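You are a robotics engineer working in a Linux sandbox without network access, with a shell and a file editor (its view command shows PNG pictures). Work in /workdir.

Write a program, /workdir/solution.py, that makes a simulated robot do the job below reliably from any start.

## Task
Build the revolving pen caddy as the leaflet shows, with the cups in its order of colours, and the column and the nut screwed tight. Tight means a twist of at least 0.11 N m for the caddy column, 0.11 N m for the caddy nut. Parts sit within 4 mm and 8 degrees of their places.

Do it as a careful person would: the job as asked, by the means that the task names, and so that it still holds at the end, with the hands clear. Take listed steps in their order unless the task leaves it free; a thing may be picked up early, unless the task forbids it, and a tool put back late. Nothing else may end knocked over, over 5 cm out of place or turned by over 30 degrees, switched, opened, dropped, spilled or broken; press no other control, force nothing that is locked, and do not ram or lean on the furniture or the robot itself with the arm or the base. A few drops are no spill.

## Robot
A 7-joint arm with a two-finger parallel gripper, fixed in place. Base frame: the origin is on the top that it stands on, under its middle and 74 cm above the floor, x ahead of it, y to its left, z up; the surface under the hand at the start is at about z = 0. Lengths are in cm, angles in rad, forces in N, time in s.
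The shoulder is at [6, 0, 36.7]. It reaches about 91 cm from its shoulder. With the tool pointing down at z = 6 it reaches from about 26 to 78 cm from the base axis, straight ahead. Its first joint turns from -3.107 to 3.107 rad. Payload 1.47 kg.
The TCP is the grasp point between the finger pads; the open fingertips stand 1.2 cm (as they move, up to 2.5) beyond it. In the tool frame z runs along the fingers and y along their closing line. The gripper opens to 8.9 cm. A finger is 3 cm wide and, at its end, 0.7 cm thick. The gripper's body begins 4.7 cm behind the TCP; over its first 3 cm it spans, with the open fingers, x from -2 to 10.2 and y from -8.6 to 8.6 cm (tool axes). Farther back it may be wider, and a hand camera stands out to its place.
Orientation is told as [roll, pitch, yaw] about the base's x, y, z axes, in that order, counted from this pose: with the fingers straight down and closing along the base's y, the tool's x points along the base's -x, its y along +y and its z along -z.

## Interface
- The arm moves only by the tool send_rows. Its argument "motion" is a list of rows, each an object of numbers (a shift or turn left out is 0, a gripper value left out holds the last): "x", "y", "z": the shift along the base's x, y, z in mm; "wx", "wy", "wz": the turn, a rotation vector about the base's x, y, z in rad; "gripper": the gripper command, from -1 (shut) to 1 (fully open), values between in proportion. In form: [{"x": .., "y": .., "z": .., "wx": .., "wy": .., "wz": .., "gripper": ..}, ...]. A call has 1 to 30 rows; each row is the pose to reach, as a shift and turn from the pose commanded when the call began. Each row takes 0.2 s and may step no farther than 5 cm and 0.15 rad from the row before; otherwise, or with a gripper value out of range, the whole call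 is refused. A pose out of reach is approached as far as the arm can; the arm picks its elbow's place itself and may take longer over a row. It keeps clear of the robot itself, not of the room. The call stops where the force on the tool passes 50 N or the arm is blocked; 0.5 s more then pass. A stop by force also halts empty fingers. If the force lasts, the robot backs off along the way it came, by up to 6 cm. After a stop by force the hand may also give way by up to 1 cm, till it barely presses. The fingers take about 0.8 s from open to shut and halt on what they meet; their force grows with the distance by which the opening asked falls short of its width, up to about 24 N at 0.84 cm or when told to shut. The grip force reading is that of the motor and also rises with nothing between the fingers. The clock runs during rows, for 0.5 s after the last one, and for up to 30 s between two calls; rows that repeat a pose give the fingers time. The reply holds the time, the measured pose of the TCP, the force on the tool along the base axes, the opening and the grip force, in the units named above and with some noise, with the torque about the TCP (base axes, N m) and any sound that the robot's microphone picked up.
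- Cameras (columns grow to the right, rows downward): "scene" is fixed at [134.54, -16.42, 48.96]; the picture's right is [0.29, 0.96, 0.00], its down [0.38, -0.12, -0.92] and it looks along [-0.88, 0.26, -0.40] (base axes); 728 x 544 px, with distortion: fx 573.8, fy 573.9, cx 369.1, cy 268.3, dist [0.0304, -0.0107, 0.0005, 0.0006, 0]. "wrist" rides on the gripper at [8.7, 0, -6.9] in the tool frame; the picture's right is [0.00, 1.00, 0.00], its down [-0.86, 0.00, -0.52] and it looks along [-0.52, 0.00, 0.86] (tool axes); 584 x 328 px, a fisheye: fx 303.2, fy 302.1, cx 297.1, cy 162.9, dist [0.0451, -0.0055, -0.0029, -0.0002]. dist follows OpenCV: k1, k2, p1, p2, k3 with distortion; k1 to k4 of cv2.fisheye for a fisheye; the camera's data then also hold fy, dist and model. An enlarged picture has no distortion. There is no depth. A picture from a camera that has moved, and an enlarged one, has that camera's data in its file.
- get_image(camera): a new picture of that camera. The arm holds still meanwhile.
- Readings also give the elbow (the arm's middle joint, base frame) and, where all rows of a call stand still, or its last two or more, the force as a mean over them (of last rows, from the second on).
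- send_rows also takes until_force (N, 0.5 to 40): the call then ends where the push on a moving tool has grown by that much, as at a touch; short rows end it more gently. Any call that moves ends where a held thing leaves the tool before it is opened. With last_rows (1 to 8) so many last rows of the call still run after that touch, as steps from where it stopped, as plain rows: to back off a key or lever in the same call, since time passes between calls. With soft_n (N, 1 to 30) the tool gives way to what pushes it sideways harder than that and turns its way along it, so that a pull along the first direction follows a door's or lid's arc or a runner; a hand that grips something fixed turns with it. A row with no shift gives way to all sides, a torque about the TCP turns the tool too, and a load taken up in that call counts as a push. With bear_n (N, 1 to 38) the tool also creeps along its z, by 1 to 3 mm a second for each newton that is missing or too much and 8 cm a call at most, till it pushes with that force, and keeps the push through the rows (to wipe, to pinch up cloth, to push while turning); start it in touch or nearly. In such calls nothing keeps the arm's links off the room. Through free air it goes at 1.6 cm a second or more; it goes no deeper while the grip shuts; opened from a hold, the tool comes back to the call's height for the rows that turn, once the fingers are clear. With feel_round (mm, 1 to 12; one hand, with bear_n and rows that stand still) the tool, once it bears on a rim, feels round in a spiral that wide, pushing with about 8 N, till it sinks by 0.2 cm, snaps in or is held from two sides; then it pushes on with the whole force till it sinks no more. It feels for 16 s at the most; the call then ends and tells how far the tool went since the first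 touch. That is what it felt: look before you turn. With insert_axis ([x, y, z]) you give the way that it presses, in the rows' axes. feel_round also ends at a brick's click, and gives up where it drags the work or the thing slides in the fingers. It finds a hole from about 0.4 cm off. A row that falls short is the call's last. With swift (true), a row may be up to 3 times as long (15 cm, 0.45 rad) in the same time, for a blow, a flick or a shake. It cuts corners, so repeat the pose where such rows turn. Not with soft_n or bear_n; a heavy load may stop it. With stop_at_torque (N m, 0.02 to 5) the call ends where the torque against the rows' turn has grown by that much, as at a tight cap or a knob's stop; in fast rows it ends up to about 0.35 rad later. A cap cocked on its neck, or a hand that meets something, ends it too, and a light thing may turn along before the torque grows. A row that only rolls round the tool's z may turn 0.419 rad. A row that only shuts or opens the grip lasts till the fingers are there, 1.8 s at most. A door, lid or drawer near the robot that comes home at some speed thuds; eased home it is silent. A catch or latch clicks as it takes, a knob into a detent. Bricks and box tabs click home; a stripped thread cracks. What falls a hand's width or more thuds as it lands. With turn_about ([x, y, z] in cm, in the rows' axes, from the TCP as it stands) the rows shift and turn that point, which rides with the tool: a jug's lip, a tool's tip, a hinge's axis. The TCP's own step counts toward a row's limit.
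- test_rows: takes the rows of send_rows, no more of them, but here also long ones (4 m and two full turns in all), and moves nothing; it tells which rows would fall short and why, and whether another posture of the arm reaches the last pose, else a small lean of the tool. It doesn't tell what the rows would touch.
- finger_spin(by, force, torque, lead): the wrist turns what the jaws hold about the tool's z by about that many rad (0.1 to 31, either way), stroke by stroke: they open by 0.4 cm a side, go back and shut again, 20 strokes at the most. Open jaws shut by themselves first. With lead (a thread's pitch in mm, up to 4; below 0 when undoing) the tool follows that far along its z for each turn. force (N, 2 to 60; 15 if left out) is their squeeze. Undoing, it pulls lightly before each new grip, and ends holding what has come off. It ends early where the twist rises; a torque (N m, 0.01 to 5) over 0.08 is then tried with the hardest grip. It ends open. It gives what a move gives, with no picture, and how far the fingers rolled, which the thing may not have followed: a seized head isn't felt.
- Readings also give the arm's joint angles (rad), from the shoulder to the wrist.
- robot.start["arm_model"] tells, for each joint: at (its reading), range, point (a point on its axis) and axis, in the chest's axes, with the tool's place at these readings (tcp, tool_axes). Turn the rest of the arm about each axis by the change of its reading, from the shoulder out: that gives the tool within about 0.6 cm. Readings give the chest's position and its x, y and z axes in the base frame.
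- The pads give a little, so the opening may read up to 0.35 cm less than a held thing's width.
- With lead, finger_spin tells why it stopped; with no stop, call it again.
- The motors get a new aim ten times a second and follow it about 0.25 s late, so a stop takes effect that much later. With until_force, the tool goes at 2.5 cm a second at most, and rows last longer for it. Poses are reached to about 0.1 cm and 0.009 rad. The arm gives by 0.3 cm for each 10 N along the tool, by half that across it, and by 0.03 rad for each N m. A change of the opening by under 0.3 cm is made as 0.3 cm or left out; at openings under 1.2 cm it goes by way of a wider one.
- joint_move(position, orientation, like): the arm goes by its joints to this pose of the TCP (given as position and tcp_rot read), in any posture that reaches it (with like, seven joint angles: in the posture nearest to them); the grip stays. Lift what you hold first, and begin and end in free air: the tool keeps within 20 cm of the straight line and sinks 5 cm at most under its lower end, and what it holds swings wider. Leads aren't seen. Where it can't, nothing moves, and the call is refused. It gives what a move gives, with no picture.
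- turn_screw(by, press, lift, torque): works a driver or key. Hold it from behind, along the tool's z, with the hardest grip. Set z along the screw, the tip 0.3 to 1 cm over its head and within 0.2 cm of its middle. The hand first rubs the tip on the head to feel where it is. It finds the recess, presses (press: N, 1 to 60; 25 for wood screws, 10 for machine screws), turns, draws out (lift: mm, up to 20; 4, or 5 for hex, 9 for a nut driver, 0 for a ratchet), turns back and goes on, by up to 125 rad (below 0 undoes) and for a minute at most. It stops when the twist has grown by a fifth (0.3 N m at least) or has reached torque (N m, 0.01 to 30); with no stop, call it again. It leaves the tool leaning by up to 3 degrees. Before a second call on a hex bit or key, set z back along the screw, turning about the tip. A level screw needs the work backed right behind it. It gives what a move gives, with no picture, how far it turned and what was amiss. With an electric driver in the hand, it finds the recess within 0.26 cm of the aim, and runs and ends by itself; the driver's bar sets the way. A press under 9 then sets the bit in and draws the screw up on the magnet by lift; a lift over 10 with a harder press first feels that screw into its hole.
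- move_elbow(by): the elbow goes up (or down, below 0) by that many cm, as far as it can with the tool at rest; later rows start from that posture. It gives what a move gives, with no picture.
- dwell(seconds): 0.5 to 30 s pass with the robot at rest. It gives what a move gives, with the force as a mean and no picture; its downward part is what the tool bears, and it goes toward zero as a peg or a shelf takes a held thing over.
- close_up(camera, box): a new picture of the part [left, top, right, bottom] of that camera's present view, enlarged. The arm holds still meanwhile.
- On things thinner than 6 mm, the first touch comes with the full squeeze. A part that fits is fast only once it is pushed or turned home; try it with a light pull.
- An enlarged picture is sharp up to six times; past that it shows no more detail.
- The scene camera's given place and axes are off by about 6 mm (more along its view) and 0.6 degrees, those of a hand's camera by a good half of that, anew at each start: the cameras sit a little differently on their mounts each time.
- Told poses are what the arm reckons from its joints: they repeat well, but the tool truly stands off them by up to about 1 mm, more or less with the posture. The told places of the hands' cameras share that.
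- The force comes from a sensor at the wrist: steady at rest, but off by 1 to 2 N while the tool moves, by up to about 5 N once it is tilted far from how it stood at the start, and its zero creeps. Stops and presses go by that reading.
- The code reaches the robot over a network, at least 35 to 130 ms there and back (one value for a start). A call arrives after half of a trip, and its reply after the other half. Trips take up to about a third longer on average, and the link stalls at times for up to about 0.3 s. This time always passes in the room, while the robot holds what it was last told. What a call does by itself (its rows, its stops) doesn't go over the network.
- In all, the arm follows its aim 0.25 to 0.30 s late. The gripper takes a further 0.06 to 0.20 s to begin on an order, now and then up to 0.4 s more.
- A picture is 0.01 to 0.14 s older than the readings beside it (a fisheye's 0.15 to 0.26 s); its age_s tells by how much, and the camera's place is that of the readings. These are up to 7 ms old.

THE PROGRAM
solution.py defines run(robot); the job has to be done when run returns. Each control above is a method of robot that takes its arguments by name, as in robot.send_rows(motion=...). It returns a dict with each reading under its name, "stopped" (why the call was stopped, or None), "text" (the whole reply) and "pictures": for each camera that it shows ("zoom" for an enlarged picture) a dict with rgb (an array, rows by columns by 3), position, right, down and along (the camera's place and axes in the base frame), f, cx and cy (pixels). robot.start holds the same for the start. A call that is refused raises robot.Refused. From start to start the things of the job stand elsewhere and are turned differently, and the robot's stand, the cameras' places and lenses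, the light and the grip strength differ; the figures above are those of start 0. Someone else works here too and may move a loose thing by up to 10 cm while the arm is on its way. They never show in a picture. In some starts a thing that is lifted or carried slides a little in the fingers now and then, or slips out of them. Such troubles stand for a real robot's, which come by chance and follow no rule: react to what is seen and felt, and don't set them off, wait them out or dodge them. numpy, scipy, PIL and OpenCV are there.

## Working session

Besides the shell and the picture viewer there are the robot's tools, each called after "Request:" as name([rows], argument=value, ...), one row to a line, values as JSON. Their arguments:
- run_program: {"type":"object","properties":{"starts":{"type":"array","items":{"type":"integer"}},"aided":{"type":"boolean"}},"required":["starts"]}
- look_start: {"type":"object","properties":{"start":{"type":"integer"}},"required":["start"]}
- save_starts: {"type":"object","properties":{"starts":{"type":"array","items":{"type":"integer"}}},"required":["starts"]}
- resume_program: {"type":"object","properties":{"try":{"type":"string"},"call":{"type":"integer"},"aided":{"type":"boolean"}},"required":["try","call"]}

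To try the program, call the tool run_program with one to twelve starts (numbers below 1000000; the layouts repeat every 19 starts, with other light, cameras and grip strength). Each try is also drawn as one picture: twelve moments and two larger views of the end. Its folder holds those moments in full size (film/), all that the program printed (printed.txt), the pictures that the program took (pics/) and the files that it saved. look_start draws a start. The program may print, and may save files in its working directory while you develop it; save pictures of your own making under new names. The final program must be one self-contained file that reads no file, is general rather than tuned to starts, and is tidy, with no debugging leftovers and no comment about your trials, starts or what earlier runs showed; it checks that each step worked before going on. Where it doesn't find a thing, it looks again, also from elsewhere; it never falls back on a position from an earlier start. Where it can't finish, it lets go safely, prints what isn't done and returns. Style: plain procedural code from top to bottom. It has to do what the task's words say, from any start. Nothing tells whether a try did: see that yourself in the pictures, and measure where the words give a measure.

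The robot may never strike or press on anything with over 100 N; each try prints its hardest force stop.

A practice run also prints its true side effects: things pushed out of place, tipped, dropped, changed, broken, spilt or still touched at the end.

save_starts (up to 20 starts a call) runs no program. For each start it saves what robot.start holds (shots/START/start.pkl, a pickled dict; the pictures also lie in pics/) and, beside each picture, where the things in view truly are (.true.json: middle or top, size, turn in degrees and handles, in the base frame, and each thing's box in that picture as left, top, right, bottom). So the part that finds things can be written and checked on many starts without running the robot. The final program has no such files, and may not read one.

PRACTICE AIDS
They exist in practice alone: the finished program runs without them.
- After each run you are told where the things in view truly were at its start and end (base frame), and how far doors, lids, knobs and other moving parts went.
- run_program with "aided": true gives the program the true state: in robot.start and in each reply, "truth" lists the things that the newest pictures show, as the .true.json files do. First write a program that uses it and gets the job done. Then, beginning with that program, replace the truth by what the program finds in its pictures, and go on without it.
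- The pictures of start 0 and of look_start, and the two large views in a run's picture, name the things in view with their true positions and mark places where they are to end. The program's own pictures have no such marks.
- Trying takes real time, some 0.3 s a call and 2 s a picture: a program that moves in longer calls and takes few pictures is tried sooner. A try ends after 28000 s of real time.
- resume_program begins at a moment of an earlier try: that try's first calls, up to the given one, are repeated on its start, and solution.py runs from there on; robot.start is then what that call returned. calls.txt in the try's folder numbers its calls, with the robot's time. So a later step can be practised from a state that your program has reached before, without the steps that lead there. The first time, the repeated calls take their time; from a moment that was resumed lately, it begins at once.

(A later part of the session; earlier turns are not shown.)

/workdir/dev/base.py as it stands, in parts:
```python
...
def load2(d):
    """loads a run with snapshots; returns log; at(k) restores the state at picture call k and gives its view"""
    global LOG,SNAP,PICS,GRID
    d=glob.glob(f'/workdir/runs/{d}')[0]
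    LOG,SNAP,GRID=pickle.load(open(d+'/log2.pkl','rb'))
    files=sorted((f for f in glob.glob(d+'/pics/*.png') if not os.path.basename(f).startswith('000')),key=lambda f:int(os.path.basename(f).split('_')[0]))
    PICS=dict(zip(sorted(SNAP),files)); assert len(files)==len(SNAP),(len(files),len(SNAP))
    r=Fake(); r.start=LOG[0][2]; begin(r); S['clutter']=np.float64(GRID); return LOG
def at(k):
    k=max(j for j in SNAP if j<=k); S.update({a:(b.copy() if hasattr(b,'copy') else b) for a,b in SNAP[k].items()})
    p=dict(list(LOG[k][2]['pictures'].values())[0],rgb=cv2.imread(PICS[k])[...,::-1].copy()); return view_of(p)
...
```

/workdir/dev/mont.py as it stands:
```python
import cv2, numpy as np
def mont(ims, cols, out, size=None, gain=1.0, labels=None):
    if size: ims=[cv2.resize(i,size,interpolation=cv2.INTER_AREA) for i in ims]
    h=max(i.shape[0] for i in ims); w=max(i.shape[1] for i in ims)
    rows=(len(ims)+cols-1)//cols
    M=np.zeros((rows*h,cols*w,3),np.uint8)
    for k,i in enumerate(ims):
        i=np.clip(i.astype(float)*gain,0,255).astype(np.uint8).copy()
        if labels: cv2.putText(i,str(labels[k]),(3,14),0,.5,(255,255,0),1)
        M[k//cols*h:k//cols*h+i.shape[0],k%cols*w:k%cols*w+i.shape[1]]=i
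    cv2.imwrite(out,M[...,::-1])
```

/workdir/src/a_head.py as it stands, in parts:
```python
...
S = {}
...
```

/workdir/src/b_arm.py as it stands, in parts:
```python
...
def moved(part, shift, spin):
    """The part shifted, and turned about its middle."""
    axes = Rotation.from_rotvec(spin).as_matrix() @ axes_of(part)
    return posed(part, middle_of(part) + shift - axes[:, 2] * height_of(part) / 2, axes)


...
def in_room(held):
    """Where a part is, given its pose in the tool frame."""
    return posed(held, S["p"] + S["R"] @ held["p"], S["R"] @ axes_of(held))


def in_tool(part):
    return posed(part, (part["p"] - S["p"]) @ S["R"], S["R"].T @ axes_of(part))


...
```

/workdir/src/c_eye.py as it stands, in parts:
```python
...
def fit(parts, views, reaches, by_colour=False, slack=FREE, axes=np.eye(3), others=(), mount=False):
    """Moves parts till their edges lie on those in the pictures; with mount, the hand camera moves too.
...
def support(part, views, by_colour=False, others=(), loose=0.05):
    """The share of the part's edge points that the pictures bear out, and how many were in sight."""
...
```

Request:
run_program(starts=[219,230,255,272,108,109,110,111,112,113,114])

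```text
start 219: the program ran to its end; ended at 1256 s after 686 calls; force stops 0; side effects: none; picture: runs/023_start219/film.png
truly, at the start (base frame, cm): bearing ring middle [52.8, 23.2, 1.5], turned -144.0 degrees; large deck middle [73.5, 5.5, 2.5], turned -180.0 degrees; brass collar middle [84.8, 22.1, 1.1], turned 77.0 degrees; small deck middle [63.5, 21.5, 2.1], turned -180.0 degrees; red pen cup middle [21.0, 8.0, 4.9], turned -180.0 degrees; yellow pen cup middle [28.1, 0.4, 4.9], turned -65.0 degrees; green pen cup middle [36.0, 18.3, 4.9], turned -37.0 degrees; blue pen cup middle [21.0, -0.5, 4.9], turned 180.0 degrees; orange pen cup middle [23.3, 27.2, 4.9], turned 159.0 degrees; clip pot middle [39.0, 10.5, 2.4], turned -157.0 degrees; clip pot middle [43.2, 19.5, 2.4], turned -93.0 degrees; clip pot middle [31.5, 31.0, 1.6], turned -4.0 degrees; clip pot middle [35.2, 1.6, 2.4], turned -173.0 degrees; caddy column middle [30.0, 16.5, 6.8], turned -180.0 degrees; caddy nut middle [12.5, 23.1, 1.5], turned 172.0 degrees; caddy foot middle [50.0, 6.5, 5.0], turned 180.0 degrees
truly, at the end (base frame, cm): large deck middle [50.0, 6.5, 5.3], turned 171.0 degrees; brass collar middle [50.0, 6.5, 7.4], turned 76.0 degrees; small deck middle [50.0, 6.5, 16.7], turned 134.0 degrees; red pen cup middle [44.1, 9.5, 8.3], turned -101.0 degrees; yellow pen cup middle [45.3, 1.9, 8.3], turned -43.0 degrees; green pen cup middle [53.0, 0.7, 8.3], turned -97.0 degrees; blue pen cup middle [56.6, 7.6, 8.3], turned 120.0 degrees; orange pen cup middle [51.1, 13.1, 8.3], turned 120.0 degrees; clip pot middle [47.5, 9.3, 17.6], turned 113.0 degrees; clip pot middle [52.6, 3.9, 17.6], turned -169.0 degrees; clip pot middle [52.7, 9.1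, 17.6], turned -79.0 degrees; clip pot middle [47.3, 4.0, 17.6], turned -92.0 degrees; caddy column middle [50.0, 6.5, 13.5], turned 154.0 degrees; caddy nut middle [50.0, 6.5, 19.8], turned 123.0 degrees
Trying again: the move was stopped: the held thing left the tool; the commanded pose is now the measured one
Trying again: the nut won't go down
Trying again: the move was stopped: the held thing left the tool; the commanded pose is now the measured one
The caddy is built.
done 16 calls 687 cpu 104

start 230: the program ran to its end; ended at 1051 s after 508 calls; force stops 0; side effects: none; picture: runs/023_start230/film.png
truly, at the start (base frame, cm): bearing ring middle [38.7, -14.5, 1.5], turned 98.0 degrees; large deck middle [25.5, -13.5, 2.5], turned 90.0 degrees; brass collar middle [48.8, -23.9, 1.0], turned -86.0 degrees; small deck middle [41.5, -3.5, 2.1], turned 90.0 degrees; red pen cup middle [43.9, 39.3, 4.9], turned -63.0 degrees; yellow pen cup middle [17.3, 31.4, 4.9], turned 16.0 degrees; green pen cup middle [27.8, 39.3, 4.9], turned 169.0 degrees; blue pen cup middle [19.5, 39.0, 4.9], turned 90.0 degrees; orange pen cup middle [26.8, 30.9, 4.9], turned -173.0 degrees; clip pot middle [38.7, 23.7, 2.4], turned -121.0 degrees; clip pot middle [49.5, 21.7, 1.9], turned -95.0 degrees; clip pot middle [29.9, 22.2, 2.4], turned 108.0 degrees; clip pot middle [42.8, 32.6, 2.4], turned 150.0 degrees; caddy column middle [36.5, 30.0, 6.8], turned 90.0 degrees; caddy nut middle [21.9, 23.9, 2.4], turned 124.0 degrees; caddy kit board middle [31.5, 10.0, 1.5], turned 90.0 degrees
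truly, at the end (base frame, cm): large deck middle [26.5, 10.1, 5.3], turned 119.0 degrees; brass collar middle [26.5, 10.1, 7.4], turned 94.0 degrees; small deck middle [26.5, 10.0, 16.7], turned 153.0 degrees; red pen cup middle [20.0, 10.9, 8.3], turned -106.0 degrees; yellow pen cup middle [23.7, 4.1, 8.3], turned -109.0 degrees; green pen cup middle [31.4, 5.6, 8.3], turned 102.0 degrees; blue pen cup middle [32.3, 13.3, 8.3], turned 39.0 degrees; orange pen cup middle [25.2, 16.5, 8.3], turned 133.0 degrees; clip pot middle [28.2, 13.4, 17.6], turned -151.0 degrees; clip pot middle [23.2, 11.7, 17.6], turned -124.0 degrees; clip pot middle [24.8, 6.8, 17.6], turned 59.0 degrees; clip pot middle [29.7, 8.4, 17.6], turned 168.0 degrees; caddy column middle [26.5, 10.1, 13.5], turned 74.0 degrees; caddy nut middle [26.5, 10.1, 19.8], turned 5.0 degrees
Trying again: the fingers missed the green cup
Trying again: the small deck is not in the fingers
The caddy is built.
done 16 calls 509 cpu 87

start 255: the program ran to its end; ended at 1202 s after 576 calls; force stops 0; side effects: none; picture: runs/023_start255/film.png
truly, at the start (base frame, cm): bearing ring middle [52.1, -16.2, 1.5], turned -80.0 degrees; large deck middle [30.5, -13.5, 2.5], turned 90.0 degrees; brass collar middle [54.2, -22.3, 1.0], turned 110.0 degrees; small deck middle [46.5, -3.5, 2.1], turned 90.0 degrees; red pen cup middle [51.2, 39.3, 4.9], turned -144.0 degrees; yellow pen cup middle [26.0, 27.4, 4.9], turned -1.0 degrees; green pen cup middle [34.9, 39.0, 4.9], turned -163.0 degrees; blue pen cup middle [24.5, 39.0, 4.9], turned 90.0 degrees; orange pen cup middle [51.2, 31.6, 4.9], turned 95.0 degrees; clip pot middle [51.7, 25.8, 2.4], turned -83.0 degrees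; clip pot middle [45.2, 15.0, 2.4], turned -34.0 degrees; clip pot middle [54.4, 20.1, 1.9], turned -154.0 degrees; clip pot middle [34.1, 20.3, 2.4], turned -120.0 degrees; caddy column middle [41.5, 30.0, 6.8], turned 90.0 degrees; caddy nut middle [40.3, 5.3, 2.4], turned -168.0 degrees; caddy kit board middle [36.5, 10.0, 1.5], turned 90.0 degrees
truly, at the end (base frame, cm): large deck middle [31.5, 10.0, 5.3], turned 109.0 degrees; brass collar middle [31.5, 10.0, 7.4], turned 142.0 degrees; small deck middle [31.5, 10.0, 16.7], turned 154.0 degrees; red pen cup middle [25.2, 11.9, 8.3], turned 177.0 degrees; yellow pen cup middle [27.7, 4.5, 8.3], turned 89.0 degrees; green pen cup middle [35.5, 4.7, 8.3], turned -174.0 degrees; blue pen cup middle [37.7, 12.1, 8.3], turned -1.0 degrees; orange pen cup middle [31.3, 16.6, 8.3], turned 104.0 degrees; clip pot middle [33.2, 13.4, 17.6], turned -73.0 degrees; clip pot middle [34.8, 8.4, 17.6], turned 55.0 degrees; clip pot middle [28.2, 11.6, 17.6], turned 176.0 degrees; clip pot middle [29.9, 6.7, 17.6], turned 139.0 degrees; caddy column middle [31.5, 10.0, 13.5], turned 73.0 degrees; caddy nut middle [31.5, 10.0, 19.8], turned 27.0 degrees
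Trying again: the move was stopped: the held thing left the tool; the commanded pose is now the measured one
The caddy is built.
done 16 calls 577 cpu 138

start 272: the program ran to its end; ended at 1099 s after 549 calls; force stops 0; side effects: none; picture: runs/023_start272/film.png
truly, at the start (base frame, cm): bearing ring middle [74.5, 20.7, 1.5], turned 22.0 degrees; large deck middle [73.5, 5.5, 2.5], turned -180.0 degrees; brass collar middle [80.1, 27.9, 1.4], turned -70.0 degrees; small deck middle [63.9, 25.1, 2.1], turned 86.0 degrees; red pen cup middle [37.4, 22.8, 4.9], turned 16.0 degrees; yellow pen cup middle [30.0, -0.5, 4.9], turned -180.0 degrees; green pen cup middle [26.6, 27.2, 4.9], turned -83.0 degrees; blue pen cup middle [21.0, -0.5, 4.9], turned -180.0 degrees; orange pen cup middle [19.0, 5.7, 4.9], turned 177.0 degrees; clip pot middle [60.3, 0.5, 2.4], turned -164.0 degrees; clip pot middle [19.8, 21.9, 2.4], turned 101.0 degrees; clip pot middle [53.1, 17.9, 2.4], turned -139.0 degrees; clip pot middle [37.5, 12.9, 2.4], turned 120.0 degrees; caddy column middle [30.0, 16.5, 6.8], turned -180.0 degrees; caddy nut middle [38.7, 2.1, 2.4], turned -56.0 degrees; caddy foot middle [50.0, 6.5, 5.0], turned -180.0 degrees
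truly, at the end (base frame, cm): large deck middle [49.9, 6.4, 5.3], turned 172.0 degrees; brass collar middle [49.9, 6.4, 7.4], turned 157.0 degrees; small deck middle [49.9, 6.4, 16.7], turned 54.0 degrees; red pen cup middle [44.0, 9.3, 8.3], turned -70.0 degrees; yellow pen cup middle [45.4, 1.7, 8.3], turned -93.0 degrees; green pen cup middle [53.1, 0.6, 8.3], turned -164.0 degrees; blue pen cup middle [56.4, 7.6, 8.3], turned 120.0 degrees; orange pen cup middle [50.8, 13.0, 8.3], turned -113.0 degrees; clip pot middle [52.2, 9.5, 17.6], turned 148.0 degrees; clip pot middle [52.9, 4.3, 17.6], turned 26.0 degrees; clip pot middle [46.9, 8.6, 17.6], turned -59.0 degrees; clip pot middle [47.8, 3.5, 17.6], turned 62.0 degrees; caddy column middle [49.9, 6.4, 13.5], turned 155.0 degrees; caddy nut middle [49.9, 6.4, 19.8], turned -104.0 degrees
Trying again: the pot is not where it was
The caddy is built.
done 16 calls 550 cpu 80

start 108: the program ran to its end; ended at 1127 s after 552 calls; force stops 0; side effects: none; picture: runs/023_start108/film.png
truly, at the start (base frame, cm): bearing ring middle [44.0, -14.5, 1.5], turned 90.0 degrees; large deck middle [25.5, -13.5, 2.5], turned 90.0 degrees; brass collar middle [43.7, -22.1, 1.4], turned 130.0 degrees; small deck middle [41.5, -3.5, 2.1], turned 90.0 degrees; red pen cup middle [27.3, 50.6, 2.4], turned 177.0 degrees; yellow pen cup middle [22.1, 30.1, 4.9], turned 111.0 degrees; green pen cup middle [35.8, 41.9, 4.9], turned -177.0 degrees; blue pen cup middle [19.5, 39.0, 4.9], turned 90.0 degrees; orange pen cup middle [43.2, 28.1, 4.9], turned 48.0 degrees; clip pot middle [26.2, 19.0, 2.4], turned 91.0 degrees; clip pot middle [49.8, 12.9, 1.9], turned 107.0 degrees; clip pot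 middle [36.2, 21.6, 2.4], turned -24.0 degrees; clip pot middle [51.0, 42.7, 1.6], turned -95.0 degrees; caddy column middle [36.5, 30.0, 6.8], turned 90.0 degrees; caddy nut middle [39.1, 14.9, 2.4], turned 96.0 degrees; caddy kit board middle [31.5, 10.0, 1.5], turned 90.0 degrees
truly, at the end (base frame, cm): large deck middle [26.5, 10.0, 5.3], turned 120.0 degrees; brass collar middle [26.5, 10.0, 7.4], turned -174.0 degrees; small deck middle [26.5, 9.9, 16.7], turned 165.0 degrees; red pen cup middle [20.0, 10.7, 8.3], turned -178.0 degrees; yellow pen cup middle [23.8, 3.9, 8.3], turned -11.0 degrees; green pen cup middle [31.4, 5.6, 8.3], turned 177.0 degrees; blue pen cup middle [32.2, 13.3, 8.3], turned 39.0 degrees; orange pen cup middle [25.1, 16.5, 8.3], turned 55.0 degrees; clip pot middle [30.1, 9.0, 17.6], turned -8.0 degrees; clip pot middle [22.9, 11.0, 17.6], turned -136.0 degrees; clip pot middle [27.5, 13.6, 17.6], turned -26.0 degrees; clip pot middle [25.5, 6.5, 17.6], turned 152.0 degrees; caddy column middle [26.5, 10.0, 13.5], turned 77.0 degrees; caddy nut middle [26.5, 10.0, 19.8], turned -145.0 degrees
Trying again: the fingers missed the orange cup
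The caddy is built.
done 16 calls 553 cpu 98

start 109: the program ran to its end; ended at 1025 s after 479 calls; force stops 0; side effects: none; picture: runs/023_start109/film.png
truly, at the start (base frame, cm): bearing ring middle [62.8, -52.2, 1.5], turned 140.0 degrees; large deck middle [41.7, -62.2, 2.5], turned 135.0 degrees; brass collar middle [52.1, -51.1, 1.4], turned -121.0 degrees; small deck middle [46.0, -43.8, 2.1], turned 135.0 degrees; red pen cup middle [29.4, -22.0, 4.9], turned -137.0 degrees; yellow pen cup middle [13.0, -31.2, 4.9], turned -121.0 degrees; green pen cup middle [33.0, -36.6, 4.9], turned -28.0 degrees; blue pen cup middle [0.4, -29.3, 4.9], turned 135.0 degrees; orange pen cup middle [22.5, -32.1, 4.9], turned 157.0 degrees; clip pot middle [40.0, -34.3, 2.4], turned 135.0 degrees; clip pot middle [37.0, -23.2, 1.9], turned 97.0 degrees; clip pot middle [19.5, -17.8, 2.4], turned -166.0 degrees; clip pot middle [8.1, -37.7, 2.4], turned 30.0 degrees; caddy column middle [18.7, -23.7, 6.8], turned 135.0 degrees; caddy nut middle [13.9, -22.8, 2.4], turned -132.0 degrees; caddy kit board middle [29.4, -41.4, 1.5], turned 135.0 degrees
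truly, at the end (base frame, cm): large deck middle [25.8, -44.9, 5.3], turned 22.0 degrees; brass collar middle [25.8, -44.9, 7.4], turned -131.0 degrees; small deck middle [25.8, -44.9, 16.7], turned 166.0 degrees; red pen cup middle [32.4, -44.5, 8.3], turned 130.0 degrees; yellow pen cup middle [27.4, -38.5, 8.3], turned -163.0 degrees; green pen cup middle [20.2, -41.4, 8.3], turned 28.0 degrees; blue pen cup middle [20.7, -49.1, 8.3], turned 153.0 degrees; orange pen cup middle [28.3, -51.1, 8.3], turned 152.0 degrees; clip pot middle [29.5, -45.8, 17.6], turned 175.0 degrees; clip pot middle [26.8, -41.4, 17.6], turned 146.0 degrees; clip pot middle [24.9, -48.6, 17.6], turned 168.0 degrees; clip pot middle [22.3, -44.0, 17.6], turned -34.0 degrees; caddy column middle [25.8, -44.9, 13.5], turned 130.0 degrees; caddy nut middle [25.8, -44.9, 19.8], turned 57.0 degrees
The caddy is built.
done 16 calls 480 cpu 67

start 110: the program ran to its end; ended at 950 s after 447 calls; force stops 0; side effects: none; picture: runs/023_start110/film.png
truly, at the start (base frame, cm): bearing ring middle [76.5, 9.2, 1.5], turned 46.0 degrees; large deck middle [73.5, -4.5, 2.5], turned 180.0 degrees; brass collar middle [80.0, 19.2, 1.0], turned -95.0 degrees; small deck middle [63.3, 15.5, 2.1], turned 2.0 degrees; red pen cup middle [21.0, -2.0, 4.9], turned -180.0 degrees; yellow pen cup middle [30.0, -10.5, 4.9], turned 180.0 degrees; green pen cup middle [30.0, 15.3, 4.9], turned -89.0 degrees; blue pen cup middle [21.0, -10.5, 4.9], turned 180.0 degrees; orange pen cup middle [31.6, 0.5, 4.9], turned -26.0 degrees; clip pot middle [40.2, 9.7, 2.4], turned 37.0 degrees; clip pot middle [45.9, 9.4, 2.4], turned -95.0 degrees; clip pot middle [54.4, 8.4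, 2.4], turned 180.0 degrees; clip pot middle [39.8, 3.7, 2.4], turned 14.0 degrees; caddy column middle [30.0, 6.5, 6.8], turned 180.0 degrees; caddy nut middle [21.0, 4.5, 2.4], turned 125.0 degrees; caddy foot middle [50.0, -3.5, 5.0], turned 180.0 degrees
truly, at the end (base frame, cm): large deck middle [50.0, -3.5, 5.3], turned -129.0 degrees; brass collar middle [50.0, -3.5, 7.4], turned 93.0 degrees; small deck middle [50.0, -3.5, 16.7], turned -53.0 degrees; red pen cup middle [44.4, -7.2, 8.3], turned 120.0 degrees; yellow pen cup middle [51.7, -9.9, 8.3], turned 130.0 degrees; green pen cup middle [56.6, -3.9, 8.3], turned -139.0 degrees; blue pen cup middle [52.3, 2.7, 8.3], turned -138.0 degrees; orange pen cup middle [44.9, 0.7, 8.3], turned -24.0 degrees; clip pot middle [53.0, -1.2, 17.6], turned -65.0 degrees; clip pot middle [47.1, -5.8, 17.6], turned 170.0 degrees; clip pot middle [52.3, -6.5, 17.6], turned -115.0 degrees; clip pot middle [47.8, -0.5, 17.6], turned -2.0 degrees; caddy column middle [50.0, -3.5, 13.5], turned 163.0 degrees; caddy nut middle [50.0, -3.5, 19.8], turned -175.0 degrees
The caddy is built.
done 16 calls 448 cpu 59

start 111: the program ran to its end; ended at 1109 s after 534 calls; force stops 0; side effects: none; picture: runs/023_start111/film.png
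truly, at the start (base frame, cm): bearing ring middle [52.0, -15.3, 1.5], turned 12.0 degrees; large deck middle [35.0, -21.5, 2.5], turned -92.0 degrees; brass collar middle [52.2, -22.0, 1.4], turned 135.0 degrees; small deck middle [46.5, -3.5, 2.1], turned 90.0 degrees; red pen cup middle [42.1, 39.3, 4.9], turned 59.0 degrees; yellow pen cup middle [48.9, 19.7, 4.9], turned -77.0 degrees; green pen cup middle [47.5, 28.9, 4.9], turned -59.0 degrees; blue pen cup middle [24.5, 39.0, 4.9], turned 90.0 degrees; orange pen cup middle [42.3, 12.2, 4.9], turned -169.0 degrees; clip pot middle [35.6, 31.8, 2.4], turned 106.0 degrees; clip pot middle [33.1, 22.5, 2.4], turned 73.0 degrees; clip pot middle [50.9, 12.7, 2.4], turned 39.0 degrees; clip pot middle [54.8, 5.3, 1.9], turned 171.0 degrees; caddy column middle [41.5, 30.0, 6.8], turned 90.0 degrees; caddy nut middle [42.5, 18.8, 2.4], turned 146.0 degrees; caddy foot middle [31.5, 10.0, 5.0], turned 90.0 degrees
truly, at the end (base frame, cm): large deck middle [31.6, 10.0, 5.3], turned -37.0 degrees; brass collar middle [31.6, 10.0, 7.4], turned -176.0 degrees; small deck middle [31.5, 10.0, 16.7], turned 156.0 degrees; red pen cup middle [27.6, 4.7, 8.3], turned 135.0 degrees; yellow pen cup middle [35.3, 4.5, 8.3], turned -151.0 degrees; green pen cup middle [37.9, 11.9, 8.3], turned -152.0 degrees; blue pen cup middle [31.6, 16.6, 8.3], turned 56.0 degrees; orange pen cup middle [25.4, 12.1, 8.3], turned 179.0 degrees; clip pot middle [35.0, 8.5, 17.6], turned 43.0 degrees; clip pot middle [33.0, 13.5, 17.6], turned 75.0 degrees; clip pot middle [30.1, 6.6, 17.6], turned 113.0 degrees; clip pot middle [28.2, 11.5, 17.6], turned 145.0 degrees; caddy column middle [31.5, 10.0, 13.5], turned 71.0 degrees;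 caddy nut middle [31.5, 10.0, 19.8], turned 2.0 degrees
The caddy is built.
done 16 calls 535 cpu 109

start 112: the program ran to its end; ended at 1191 s after 601 calls; force stops 0; side effects: none; picture: runs/023_start112/film.png
truly, at the start (base frame, cm): bearing ring middle [75.4, 18.9, 1.2], turned 5.0 degrees; large deck middle [73.5, -4.5, 2.5], turned 180.0 degrees; brass collar middle [76.0, 10.7, 1.4], turned 38.0 degrees; small deck middle [61.5, 14.8, 2.1], turned -48.0 degrees; red pen cup middle [18.4, 0.9, 4.9], turned 63.0 degrees; yellow pen cup middle [38.8, -3.3, 4.9], turned -29.0 degrees; green pen cup middle [27.4, 15.2, 4.9], turned 172.0 degrees; blue pen cup middle [21.0, -10.5, 4.9], turned 180.0 degrees; orange pen cup middle [25.6, -4.1, 4.9], turned -180.0 degrees; clip pot middle [34.0, 17.7, 2.4], turned 79.0 degrees; clip pot middle [45.8, 14.0, 2.4], turned 180.0 degrees; clip pot middle [40.6, 17.6, 2.4], turned 48.0 degrees; clip pot middle [40.0, 6.8, 2.4], turned 22.0 degrees; caddy column middle [30.0, 6.5, 6.8], turned 180.0 degrees; caddy nut middle [20.3, 12.9, 2.4], turned -60.0 degrees; caddy foot middle [50.0, -3.5, 5.0], turned 180.0 degrees
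truly, at the end (base frame, cm): large deck middle [50.0, -3.5, 5.3], turned -129.0 degrees; brass collar middle [50.0, -3.5, 7.4], turned 22.0 degrees; small deck middle [50.0, -3.5, 16.7], turned -57.0 degrees; red pen cup middle [44.4, -7.1, 8.3], turned 106.0 degrees; yellow pen cup middle [51.8, -9.9, 8.3], turned -101.0 degrees; green pen cup middle [56.6, -3.8, 8.3], turned 110.0 degrees; blue pen cup middle [52.4, 2.7, 8.3], turned -135.0 degrees; orange pen cup middle [44.9, 0.6, 8.3], turned -29.0 degrees; clip pot middle [47.0, -5.4, 17.6], turned -38.0 degrees; clip pot middle [53.2, -1.5, 17.6], turned -117.0 degrees; clip pot middle [48.0, -0.4, 17.6], turned -53.0 degrees; clip pot middle [52.0, -6.6, 17.6], turned 45.0 degrees; caddy column middle [50.0, -3.5, 13.5], turned 164.0 degrees; caddy nut middle [50.0, -3.5, 19.8], turned 178.0 degrees
Trying again: the fingers missed the collar
Trying again: the blue cup is not in the fingers
Trying again: the nut is not in the fingers
The caddy is built.
done 16 calls 602 cpu 113

start 113: the program ran to its end; ended at 1105 s after 519 calls; force stops 0; side effects: none; picture: runs/023_start113/film.png
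truly, at the start (base frame, cm): bearing ring middle [46.9, -15.7, 1.5], turned -24.0 degrees; large deck middle [25.5, -13.5, 2.5], turned 90.0 degrees; brass collar middle [46.4, -24.6, 1.1], turned 122.0 degrees; small deck middle [41.5, -3.5, 2.1], turned 90.0 degrees; red pen cup middle [49.9, 50.5, 2.4], turned 5.0 degrees; yellow pen cup middle [37.3, 7.2, 4.9], turned -141.0 degrees; green pen cup middle [27.0, 34.6, 4.9], turned -82.0 degrees; blue pen cup middle [19.5, 39.0, 4.9], turned 90.0 degrees; orange pen cup middle [29.3, 26.9, 4.9], turned 40.0 degrees; clip pot middle [46.0, 21.5, 2.4], turned -25.0 degrees; clip pot middle [21.3, 24.2, 2.4], turned 14.0 degrees; clip pot middle [38.5, 15.2, 2.4], turned -57.0 degrees; clip pot middle [38.1, 36.7, 2.4], turned -102.0 degrees; caddy column middle [36.5, 30.0, 6.8], turned 90.0 degrees; caddy nut middle [28.2, 44.6, 1.7], turned 90.0 degrees; caddy kit board middle [31.5, 10.0, 1.5], turned 90.0 degrees
truly, at the end (base frame, cm): large deck middle [26.5, 10.0, 5.3], turned 119.0 degrees; brass collar middle [26.5, 10.0, 7.4], turned 46.0 degrees; small deck middle [26.5, 10.1, 16.7], turned 165.0 degrees; red pen cup middle [20.1, 10.8, 8.3], turned 79.0 degrees; yellow pen cup middle [23.8, 4.0, 8.3], turned 135.0 degrees; green pen cup middle [31.4, 5.6, 8.3], turned -83.0 degrees; blue pen cup middle [32.3, 13.3, 8.3], turned 39.0 degrees; orange pen cup middle [25.3, 16.5, 8.3], turned 42.0 degrees; clip pot middle [27.4, 13.7, 17.6], turned -15.0 degrees; clip pot middle [22.9, 11.0, 17.6], turned -62.0 degrees; clip pot middle [25.5, 6.4, 17.6], turned 20.0 degrees; clip pot middle [30.1, 9.1, 17.6], turned 148.0 degrees; caddy column middle [26.5, 10.0, 13.5], turned 75.0 degrees; caddy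 nut middle [26.5, 10.0, 19.8], turned -87.0 degrees
The caddy is built.
done 16 calls 520 cpu 123

start 114: the program ran to its end; ended at 1038 s after 494 calls; force stops 0; side effects: none; picture: runs/023_start114/film.png
truly, at the start (base frame, cm): bearing ring middle [49.8, 1.1, 1.5], turned 2.0 degrees; large deck middle [26.5, 14.5, 2.5], turned 0.0 degrees; brass collar middle [25.8, 0.1, 1.4], turned -91.0 degrees; small deck middle [36.5, -1.5, 2.1], turned 0.0 degrees; red pen cup middle [70.6, 17.0, 4.9], turned -125.0 degrees; yellow pen cup middle [52.9, -5.8, 4.9], turned -32.0 degrees; green pen cup middle [82.7, -3.7, 4.9], turned 72.0 degrees; blue pen cup middle [79.0, 20.5, 4.9], turned 0.0 degrees; orange pen cup middle [79.8, 4.4, 4.9], turned -138.0 degrees; clip pot middle [62.5, 14.3, 2.4], turned 128.0 degrees; clip pot middle [40.5, 10.0, 2.4], turned -87.0 degrees; clip pot middle [64.2, -9.6, 1.9], turned 150.0 degrees; clip pot middle [65.3, 2.5, 2.4], turned 139.0 degrees; caddy column middle [70.0, 3.5, 6.8], turned 0.0 degrees; caddy nut middle [57.7, 3.5, 2.4], turned -131.0 degrees; yellow school t-shirt middle [16.9, 40.4, 3.2], its own corners (two of the hem, then the upper outer ends) [[15.4, 48.9, 0.2], [17.3, 41.2, 0.1], [7.1, 35.6, 0.1], [24.3, 46.1, 0.1]], the middle of its top edge [14.1, 31.4, 0.2], 20% lying open
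truly, at the end (base frame, cm): large deck middle [50.0, 13.4, 5.3], turned 36.0 degrees; brass collar middle [50.0, 13.4, 7.4], turned -167.0 degrees; small deck middle [50.0, 13.4, 16.7], turned 55.0 degrees; red pen cup middle [43.7, 15.5, 8.3], turned -177.0 degrees; yellow pen cup middle [46.1, 8.1, 8.3], turned 30.0 degrees; green pen cup middle [53.9, 8.1, 8.3], turned -114.0 degrees; blue pen cup middle [56.3, 15.5, 8.3], turned 127.0 degrees; orange pen cup middle [50.0, 20.1, 8.3], turned 141.0 degrees; clip pot middle [53.1, 11.3, 17.6], turned 100.0 degrees; clip pot middle [47.9, 10.4, 17.6], turned -17.0 degrees; clip pot middle [47.0, 15.5, 17.6], turned -160.0 degrees; clip pot middle [52.1, 16.5, 17.6], turned -172.0 degrees; caddy column middle [50.0, 13.5, 13.5], turned 25.0 degrees; caddy nut middle [50.0, 13.5, 19.8], turned -78.0 degrees
Trying again: the fingers missed the pot
The caddy is built.
done 16 calls 495 cpu 81
```

```bash
cd /workdir; for s in 230 108 112 114 272; do echo "== $s"; grep -n -B5 -A4 "TROUBLE.*\(missed\|not where\)" runs/023_start$s/events.txt | cut -c1-210; done
```

```text
== 230
48- 193 refit_caddy True [26.58 10.02  0.9 ] [0.51] 0.48 12
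49- 196 lower blue cup -0.12 True
50- 201 refit_caddy True [26.55 10.02  0.9 ] [0.51] 0.73 74
51- 201 is_seated blue cup True 0.84 127 [-0.02 -0.02 -0.07]
52- 205 measure green cup p[27.98 39.28  0.88] t0 moved [ 0.01  0.03 -0.02]
53: 209 TROUBLE the fingers missed the green cup
54- 222 refit_caddy True [26.54 10.12  0.9 ] [0.51] 0.59 334
55- 222 survey 10 missing []
56- 226 refit_caddy True [26.57 10.05  0.9 ] [0.51] 0.63 167
57- 230 measure green cup p[22.51 37.54  0.89] t0 moved [-0.05 -0.14 -0.02]
== 108
86- 321 lower red cup 0.04 True
87- 326 refit_caddy True [26.56  9.96  0.9 ] [0.53] 0.75 160
88- 326 is_seated red cup True 0.86 113 [-0.08  0.02  0.02]
89- 331 measure orange cup p[43.23 27.97  0.94] t0 moved [-0.05 -0.01  0.02]
90- 335 is_between_fingers False 0.14 119 [-0.05  0.04 -0.  ]
91: 337 TROUBLE the fingers missed the orange cup
92- 350 refit_caddy True [26.49 10.    0.9 ] [0.55] 0.63 334
93- 350 survey 7 missing []
94- 353 refit_caddy True [26.58  9.94  0.9 ] [0.53] 0.76 167
95- 357 measure orange cup p[44.28 25.08  0.93] t0 moved [ 0.12 -0.11  0.02]
== 112
21- 104 lower large deck 0.04 True
22- 109 refit_caddy True [50.05 -3.55  0.9 ] [1.22] 0.69 809
23- 109 is_seated large deck True 0.69 808 [-0.    0.    0.02]
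24- 113 measure collar p[76.07 10.67  0.9 ] t0 moved [-0.03 -0.02 -0.  ]
25- 117 is_between_fingers False 0.13 98 [-0.09  0.28 -0.01]
26: 119 TROUBLE the fingers missed the collar
27- 132 refit_caddy True [50.03 -3.57  0.9 ] [1.22] 0.49 2476
28- 132 survey 13 missing []
29- 135 refit_caddy True [50.04 -3.48  0.9 ] [1.22] 0.74 874
30- 139 measure collar p[74.96  4.55  0.91] t0 moved [-0.08  0.01 -0.  ]
== 114
1-  42 inspect pot p[64.13 -9.41  0.05] t12 -> pot p[64.09 -9.11  0.44] t21
2-  42 survey 15 missing []
3-  46 measure pot p[40.41  9.99  0.9 ] t0 moved [0.14 0.13 0.02]
4-  50 is_between_fingers False 0.09 89 [-0.13  0.02  0.  ]
5:  52 TROUBLE the fingers missed the pot
6-  65 refit_caddy True [49.81 13.45  0.9 ] [] 0.61 345
7-  65 survey 15 missing []
8-  68 refit_caddy True [49.88 13.49  0.9 ] [] 0.66 206
9-  74 inspect nut p[56.56  2.13  2.44] t93 -> nut p[56.47  2.06  2.43] t90
== 272
139- 473 refit_caddy True [50.13  6.35  0.9 ] [ 0.2  -0.55] 0.61 81
140- 478 lower pot 0.30 False
141- 484 refit_caddy True [49.97  6.32  0.9 ] [ 0.2  -0.64] 0.73 77
142- 484 is_seated pot True 0.89 67 [-0.04 -0.07  0.07]
143- 498 inspect pot p[53.94 22.26  0.88] t0 -> None
144: 498 TROUBLE the pot is not where it was
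145- 511 refit_caddy True [49.99  6.35  0.9 ] [ 0.18 -0.65] 0.75 158
146- 511 survey 1 missing []
147- 514 refit_caddy True [50.    6.32  0.9 ] [ 0.18 -0.64] 0.76 85
148- 519 measure pot p[46.09 17.51  0.91] t0 moved [-0.04 -0.05  0.01]
```

```bash
cd /workdir && grep -B14 -A14 "TROUBLE.*won't go" runs/023_start219/events.txt | cut -c1-200; grep -h "SOUND\|REFUSED\|FAILED\|follow" runs/023_start*/events.txt | cut -c1-150
```

```text
 366 measure_held [ 0.1  -0.02  3.79] [ 0.  0. -1.] 0.61
 366 refit_caddy True [50.    6.57  0.9 ] [0.15] 0.00 0
 369 lower small deck 0.08 True
 374 refit_caddy True [49.96  6.6   0.9 ] [ 0.15 -0.7 ] 0.66 603
 374 is_seated small deck True 0.67 602 [0.01 0.01 0.08]
 378 measure nut p[12.2  21.3   1.49] t90 moved [-0.   -0.03 -0.04]
 382 is_between_fingers True 0.88 74 [-0.09 -0.13  0.03]
 384 grip nut step None w 2.93 tilt 35.18 held [-2.17  0.    3.36] [ 0.82 -0.   -0.57]
 390 measure_held [-1.39 -0.03  2.69] [ 0.79  0.03 -0.61] 0.57
 394 lower nut 1.11 False
 398 measure_held [-1.56 -0.05  2.66] [ 0.81  0.04 -0.59] 0.55
 402 lower nut 0.94 False
 406 measure_held [-1.44 -0.01  2.69] [ 0.79  0.02 -0.61] 0.51
 410 lower nut 1.05 False
 411 TROUBLE the nut won't go down
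 416 measure_held [-1.34  0.    2.77] [ 0.79  0.01 -0.61] 0.60
 420 lower nut 1.13 False
 424 measure_held [-1.4   0.01  2.73] [ 0.79  0.   -0.61] 0.60
 428 lower nut 1.15 False
 432 measure_held [-1.37 -0.01  2.72] [ 0.79  0.01 -0.61] 0.61
 436 lower nut 1.17 False
 437 TROUBLE the nut won't go down
 442 measure_held [-1.34 -0.01  2.72] [ 0.79  0.02 -0.61] 0.60
 447 lower nut 1.19 False
 451 measure_held [-1.41 -0.01  2.77] [ 0.79  0.01 -0.61] 0.60
 456 lower nut 1.09 False
 460 measure_held [-1.43  0.02  2.79] [ 0.8  -0.01 -0.61] 0.60
 464 lower nut 1.08 False
 465 TROUBLE the nut won't go down
 470 measure_held [-1.34 -0.04  2.6 ] [ 0.79  0.03 -0.61] 0.55
 474 lower nut 1.20 False
 478 measure_held [-1.2  -0.07  2.47] [ 0.8   0.05 -0.6 ] 0.51
 481 TROUBLE something is in the way of the nut
 484 TROUBLE something is in the way of the nut
 500 refit_caddy True [49.95  6.56  0.9 ] [ 0.16 -0.7 ] 0.60 1017
 500 survey 5 missing []
 503 refit_caddy True [49.98  6.65  0.9 ] [ 0.16 -0.7 ] 0.70 609
 507 measure nut p[36.75 19.73  0.88] t0 moved [ 0.08 -0.05 -0.03]
 511 is_between_fingers True 0.82 90 [-0.07 -0.    0.03]
 513 grip nut step 11 w 2.96 tilt 0.49 held [-0.02  0.    4.03] [ 0.01  0.   -1.  ]
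 518 measure_held [-0.11 -0.1   4.01] [-0.  0. -1.] 0.77
 518 refit_caddy True [49.97  6.62  0.9 ] [ 0.16 -0.7 ] 0.63 489
 521 lower nut 0.63 True
  99 REFUSED joint_move it found no way there; nothing moved
 102 follow [-0.23  0.01  0.24  0.01 -0.11 -0.08  0.07]
 334 REFUSED joint_move it found no way there; nothing moved
 337 follow [ 0.06 -0.01 -0.06  0.01  0.01 -0.01 -0.01]
 204 REFUSED joint_move it found no way there; nothing moved
 209 follow [ 0.54  0.1  -0.58  0.03  0.31 -0.17 -0.23]
```

```bash
cd /workdir && cat dev/show.py; grep -n "def " dev/base.py; python dev/show.py 023_219:382 023_219:390 023_219:398 023_219:442
```

```text
# show.py run:call ... draws the state over the pictures
exec(open('dev/base.py').read())
ims=[];L=[];cur=None
for a in sys.argv[1:]:
    d,k=a.split(':'); raw=k.endswith('r'); k=int(k.rstrip('r'))
    if d!=cur: load2(d.replace('_','_start')); cur=d
    v=at(k); P=S['parts']+S['built']+([in_room(S['held'])] if S['held'] else [])
    im=np.clip(v['rgb']*1.3,0,255).astype(np.uint8)
    if not raw:
        for p in P: im=draw(dict(v,rgb=im),[p],1,others=cylinders_of(without(p,P),True))
    ims.append(cv2.resize(im,(480,480*im.shape[0]//im.shape[1]),interpolation=cv2.INTER_AREA)); L.append(a)
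mont(ims,3,'dev/a.png',labels=L)
9:def start_of(s):
11:def truth_of(s):
16:def true_board(T):
19:def old_view(p, opening=0.0):
24:def true_parts(T):
33:def draw(view, parts, gain=1.5, scale=1, others=None):
41:def plot(X, m=None, u=None, k=2.5):
52:def load(d):
58:def load_views(d):
69:def load2(d):
77:def at(k):
80:def truth_at(k):
82:def brief(p): return '%s p%s a%s s%.2f'%(name_of(p),p['p'],p['a'],p.get('spin',0)) if p else None
```

View /workdir/dev/a.png

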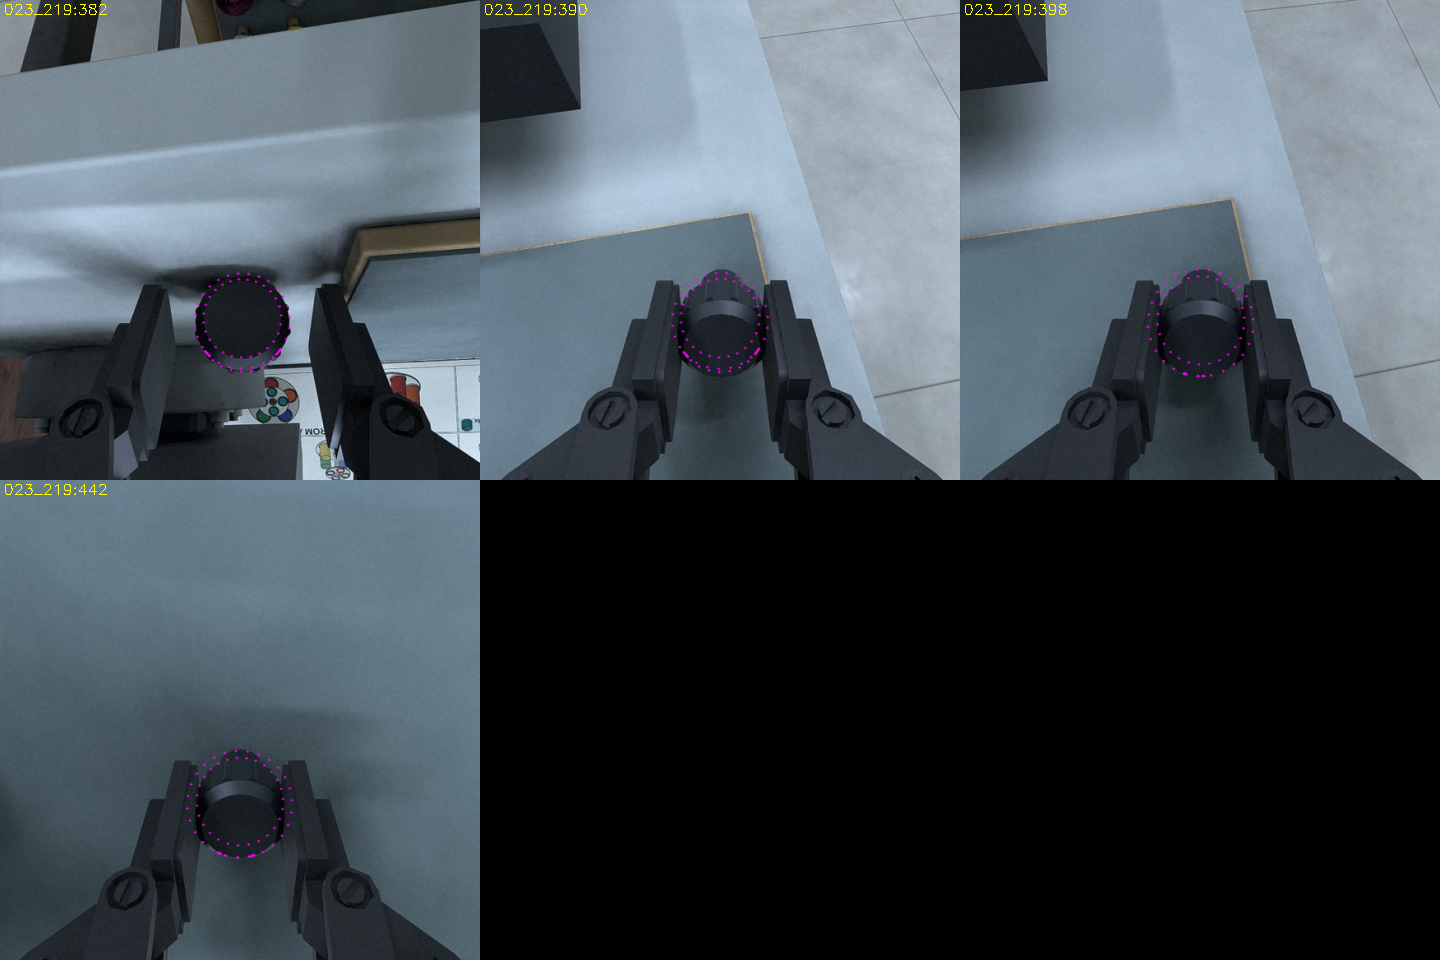

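```bash
cd /workdir && cat > dev/t_held.py <<'EOF'
exec(open('dev/base.py').read())
load2('023_start219')
for k in (390,398):
    v=at(k); part=in_room(S['held']); slack=(0.5, 0.03, 0.5, 0.003, 0.15, 0.05)
    print(k,'prior',S['held']['p'],S['held']['a'])
    res=[]
    for angle in (0,-.25,.25,-.5,.5,-.75,.75):
        for shift in ([0, 0, 0], [0, 0, 0.5], [0, 0, -0.5], [0.6, 0, 0], [-0.6, 0, 0], [0, 0, 1.1]):
            st=moved(part, S["R"] @ shift, S["R"] @ [0, angle, 0])
            f,=fit([st],[v],(0.5, 0.4, 0.3, 0.2, 0.12, 0.08),False,slack,S['R'],S['built'])
            h=in_tool(f); s,n=support(f,[v],False,S['built'],.03)
            res.append((round(s,2),n,angle,shift,h['p'].round(2),h['a'].round(2), round(support(f,[v],True,S['built'],.03)[0],2)))
    for r in sorted(res,key=lambda r:-r[0])[:9]: print(r)
EOF
python dev/t_held.py; sed -n 66,82p dev/base.py
```

```text
390 prior [-2.17  0.    3.36] [ 0.82 -0.   -0.57]
(np.float64(0.79), 56, 0.5, [0, 0, 0], array([-0.74,  0.04,  4.58]), array([ 0.16,  0.  , -0.99]), np.float64(0.58))
(np.float64(0.79), 54, 0.75, [0, 0, 0.5], array([-0.74,  0.04,  4.58]), array([ 0.16,  0.  , -0.99]), np.float64(0.59))
(np.float64(0.78), 55, 0.75, [0.6, 0, 0], array([-0.74,  0.04,  4.58]), array([ 0.16,  0.  , -0.99]), np.float64(0.59))
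(np.float64(0.58), 46, -0.25, [0, 0, -0.5], array([-1.38, -0.  ,  2.65]), array([ 0.79,  0.02, -0.61]), np.float64(0.14))
(np.float64(0.57), 44, 0, [0, 0, 0], array([-1.39, -0.03,  2.69]), array([ 0.79,  0.03, -0.61]), np.float64(0.15))
(np.float64(0.56), 49, -0.25, [-0.6, 0, 0], array([-1.45,  0.04,  2.71]), array([ 0.8 ,  0.  , -0.61]), np.float64(0.13))
(np.float64(0.5), 71, 0.75, [0, 0, 0], array([-1.07,  0.03,  5.14]), array([ 0., -0., -1.]), np.float64(0.45))
(np.float64(0.48), 42, 0, [-0.6, 0, 0], array([-1.1 , -0.  ,  3.96]), array([ 0.44,  0.02, -0.9 ]), np.float64(0.24))
(np.float64(0.43), 45, 0, [0, 0, -0.5], array([-0.4 ,  0.  ,  4.04]), array([ 0.3 , -0.  , -0.95]), np.float64(0.2))
398 prior [-1.39 -0.03  2.69] [ 0.79  0.03 -0.61]
(np.float64(0.73), 55, 0.5, [0, 0, 0], array([-0.77,  0.05,  4.57]), array([ 0.16,  0.01, -0.99]), np.float64(0.54))
(np.float64(0.73), 56, 0.75, [0, 0, 0.5], array([-0.77,  0.05,  4.57]), array([ 0.16,  0.01, -0.99]), np.float64(0.58))
(np.float64(0.73), 56, 0.75, [0.6, 0, 0], array([-0.77,  0.05,  4.57]), array([ 0.16,  0.01, -0.99]), np.float64(0.58))
(np.float64(0.55), 49, 0, [0, 0, 0.5], array([-1.56, -0.05,  2.66]), array([ 0.81,  0.04, -0.59]), np.float64(0.11))
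(np.float64(0.55), 49, -0.25, [0, 0, -0.5], array([-1.56, -0.05,  2.66]), array([ 0.81,  0.03, -0.59]), np.float64(0.11))
(np.float64(0.52), 49, -0.25, [0, 0, 0], array([-1.51, -0.08,  2.67]), array([ 0.8 ,  0.04, -0.6 ]), np.float64(0.11))
(np.float64(0.49), 46, -0.25, [-0.6, 0, 0], array([-1.47, -0.04,  2.76]), array([ 0.79,  0.04, -0.62]), np.float64(0.13))
(np.float64(0.47), 43, 0.25, [-0.6, 0, 0], array([-1.55, -0.07,  2.59]), array([ 0.63,  0.06, -0.78]), np.float64(0.0))
(np.float64(0.47), 43, 0.5, [0, 0, -0.5], array([-1.56, -0.07,  2.58]), array([ 0.63,  0.06, -0.78]), np.float64(0.0))
    groups={}
    for m in marks[1:]: groups.setdefault(m[1],(m[2],[]))[1].append(V[m[0]])
    return survey, groups, T
def load2(d):
    """loads a run with snapshots; returns log; at(k) restores the state at picture call k and gives its view"""
    global LOG,SNAP,PICS,GRID
    d=glob.glob(f'/workdir/runs/{d}')[0]
    LOG,SNAP,GRID=pickle.load(open(d+'/log2.pkl','rb'))
    files=sorted((f for f in glob.glob(d+'/pics/*.png') if not os.path.basename(f).startswith('000')),key=lambda f:int(os.path.basename(f).split('_')[0]))
    PICS=dict(zip(sorted(SNAP),files)); assert len(files)==len(SNAP),(len(files),len(SNAP))
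    r=Fake(); r.start=LOG[0][2]; begin(r); S['clutter']=np.float64(GRID); return LOG
def at(k):
    k=max(j for j in SNAP if j<=k); S.update({a:(b.copy() if hasattr(b,'copy') else b) for a,b in SNAP[k].items()})
    p=dict(list(LOG[k][2]['pictures'].values())[0],rgb=cv2.imread(PICS[k])[...,::-1].copy()); return view_of(p)
def truth_at(k):
    k=max(j for j in SNAP if j<=k); return LOG[k][2].get('truth',[])
def brief(p): return '%s p%s a%s s%.2f'%(name_of(p),p['p'],p['a'],p.get('spin',0)) if p else None
```

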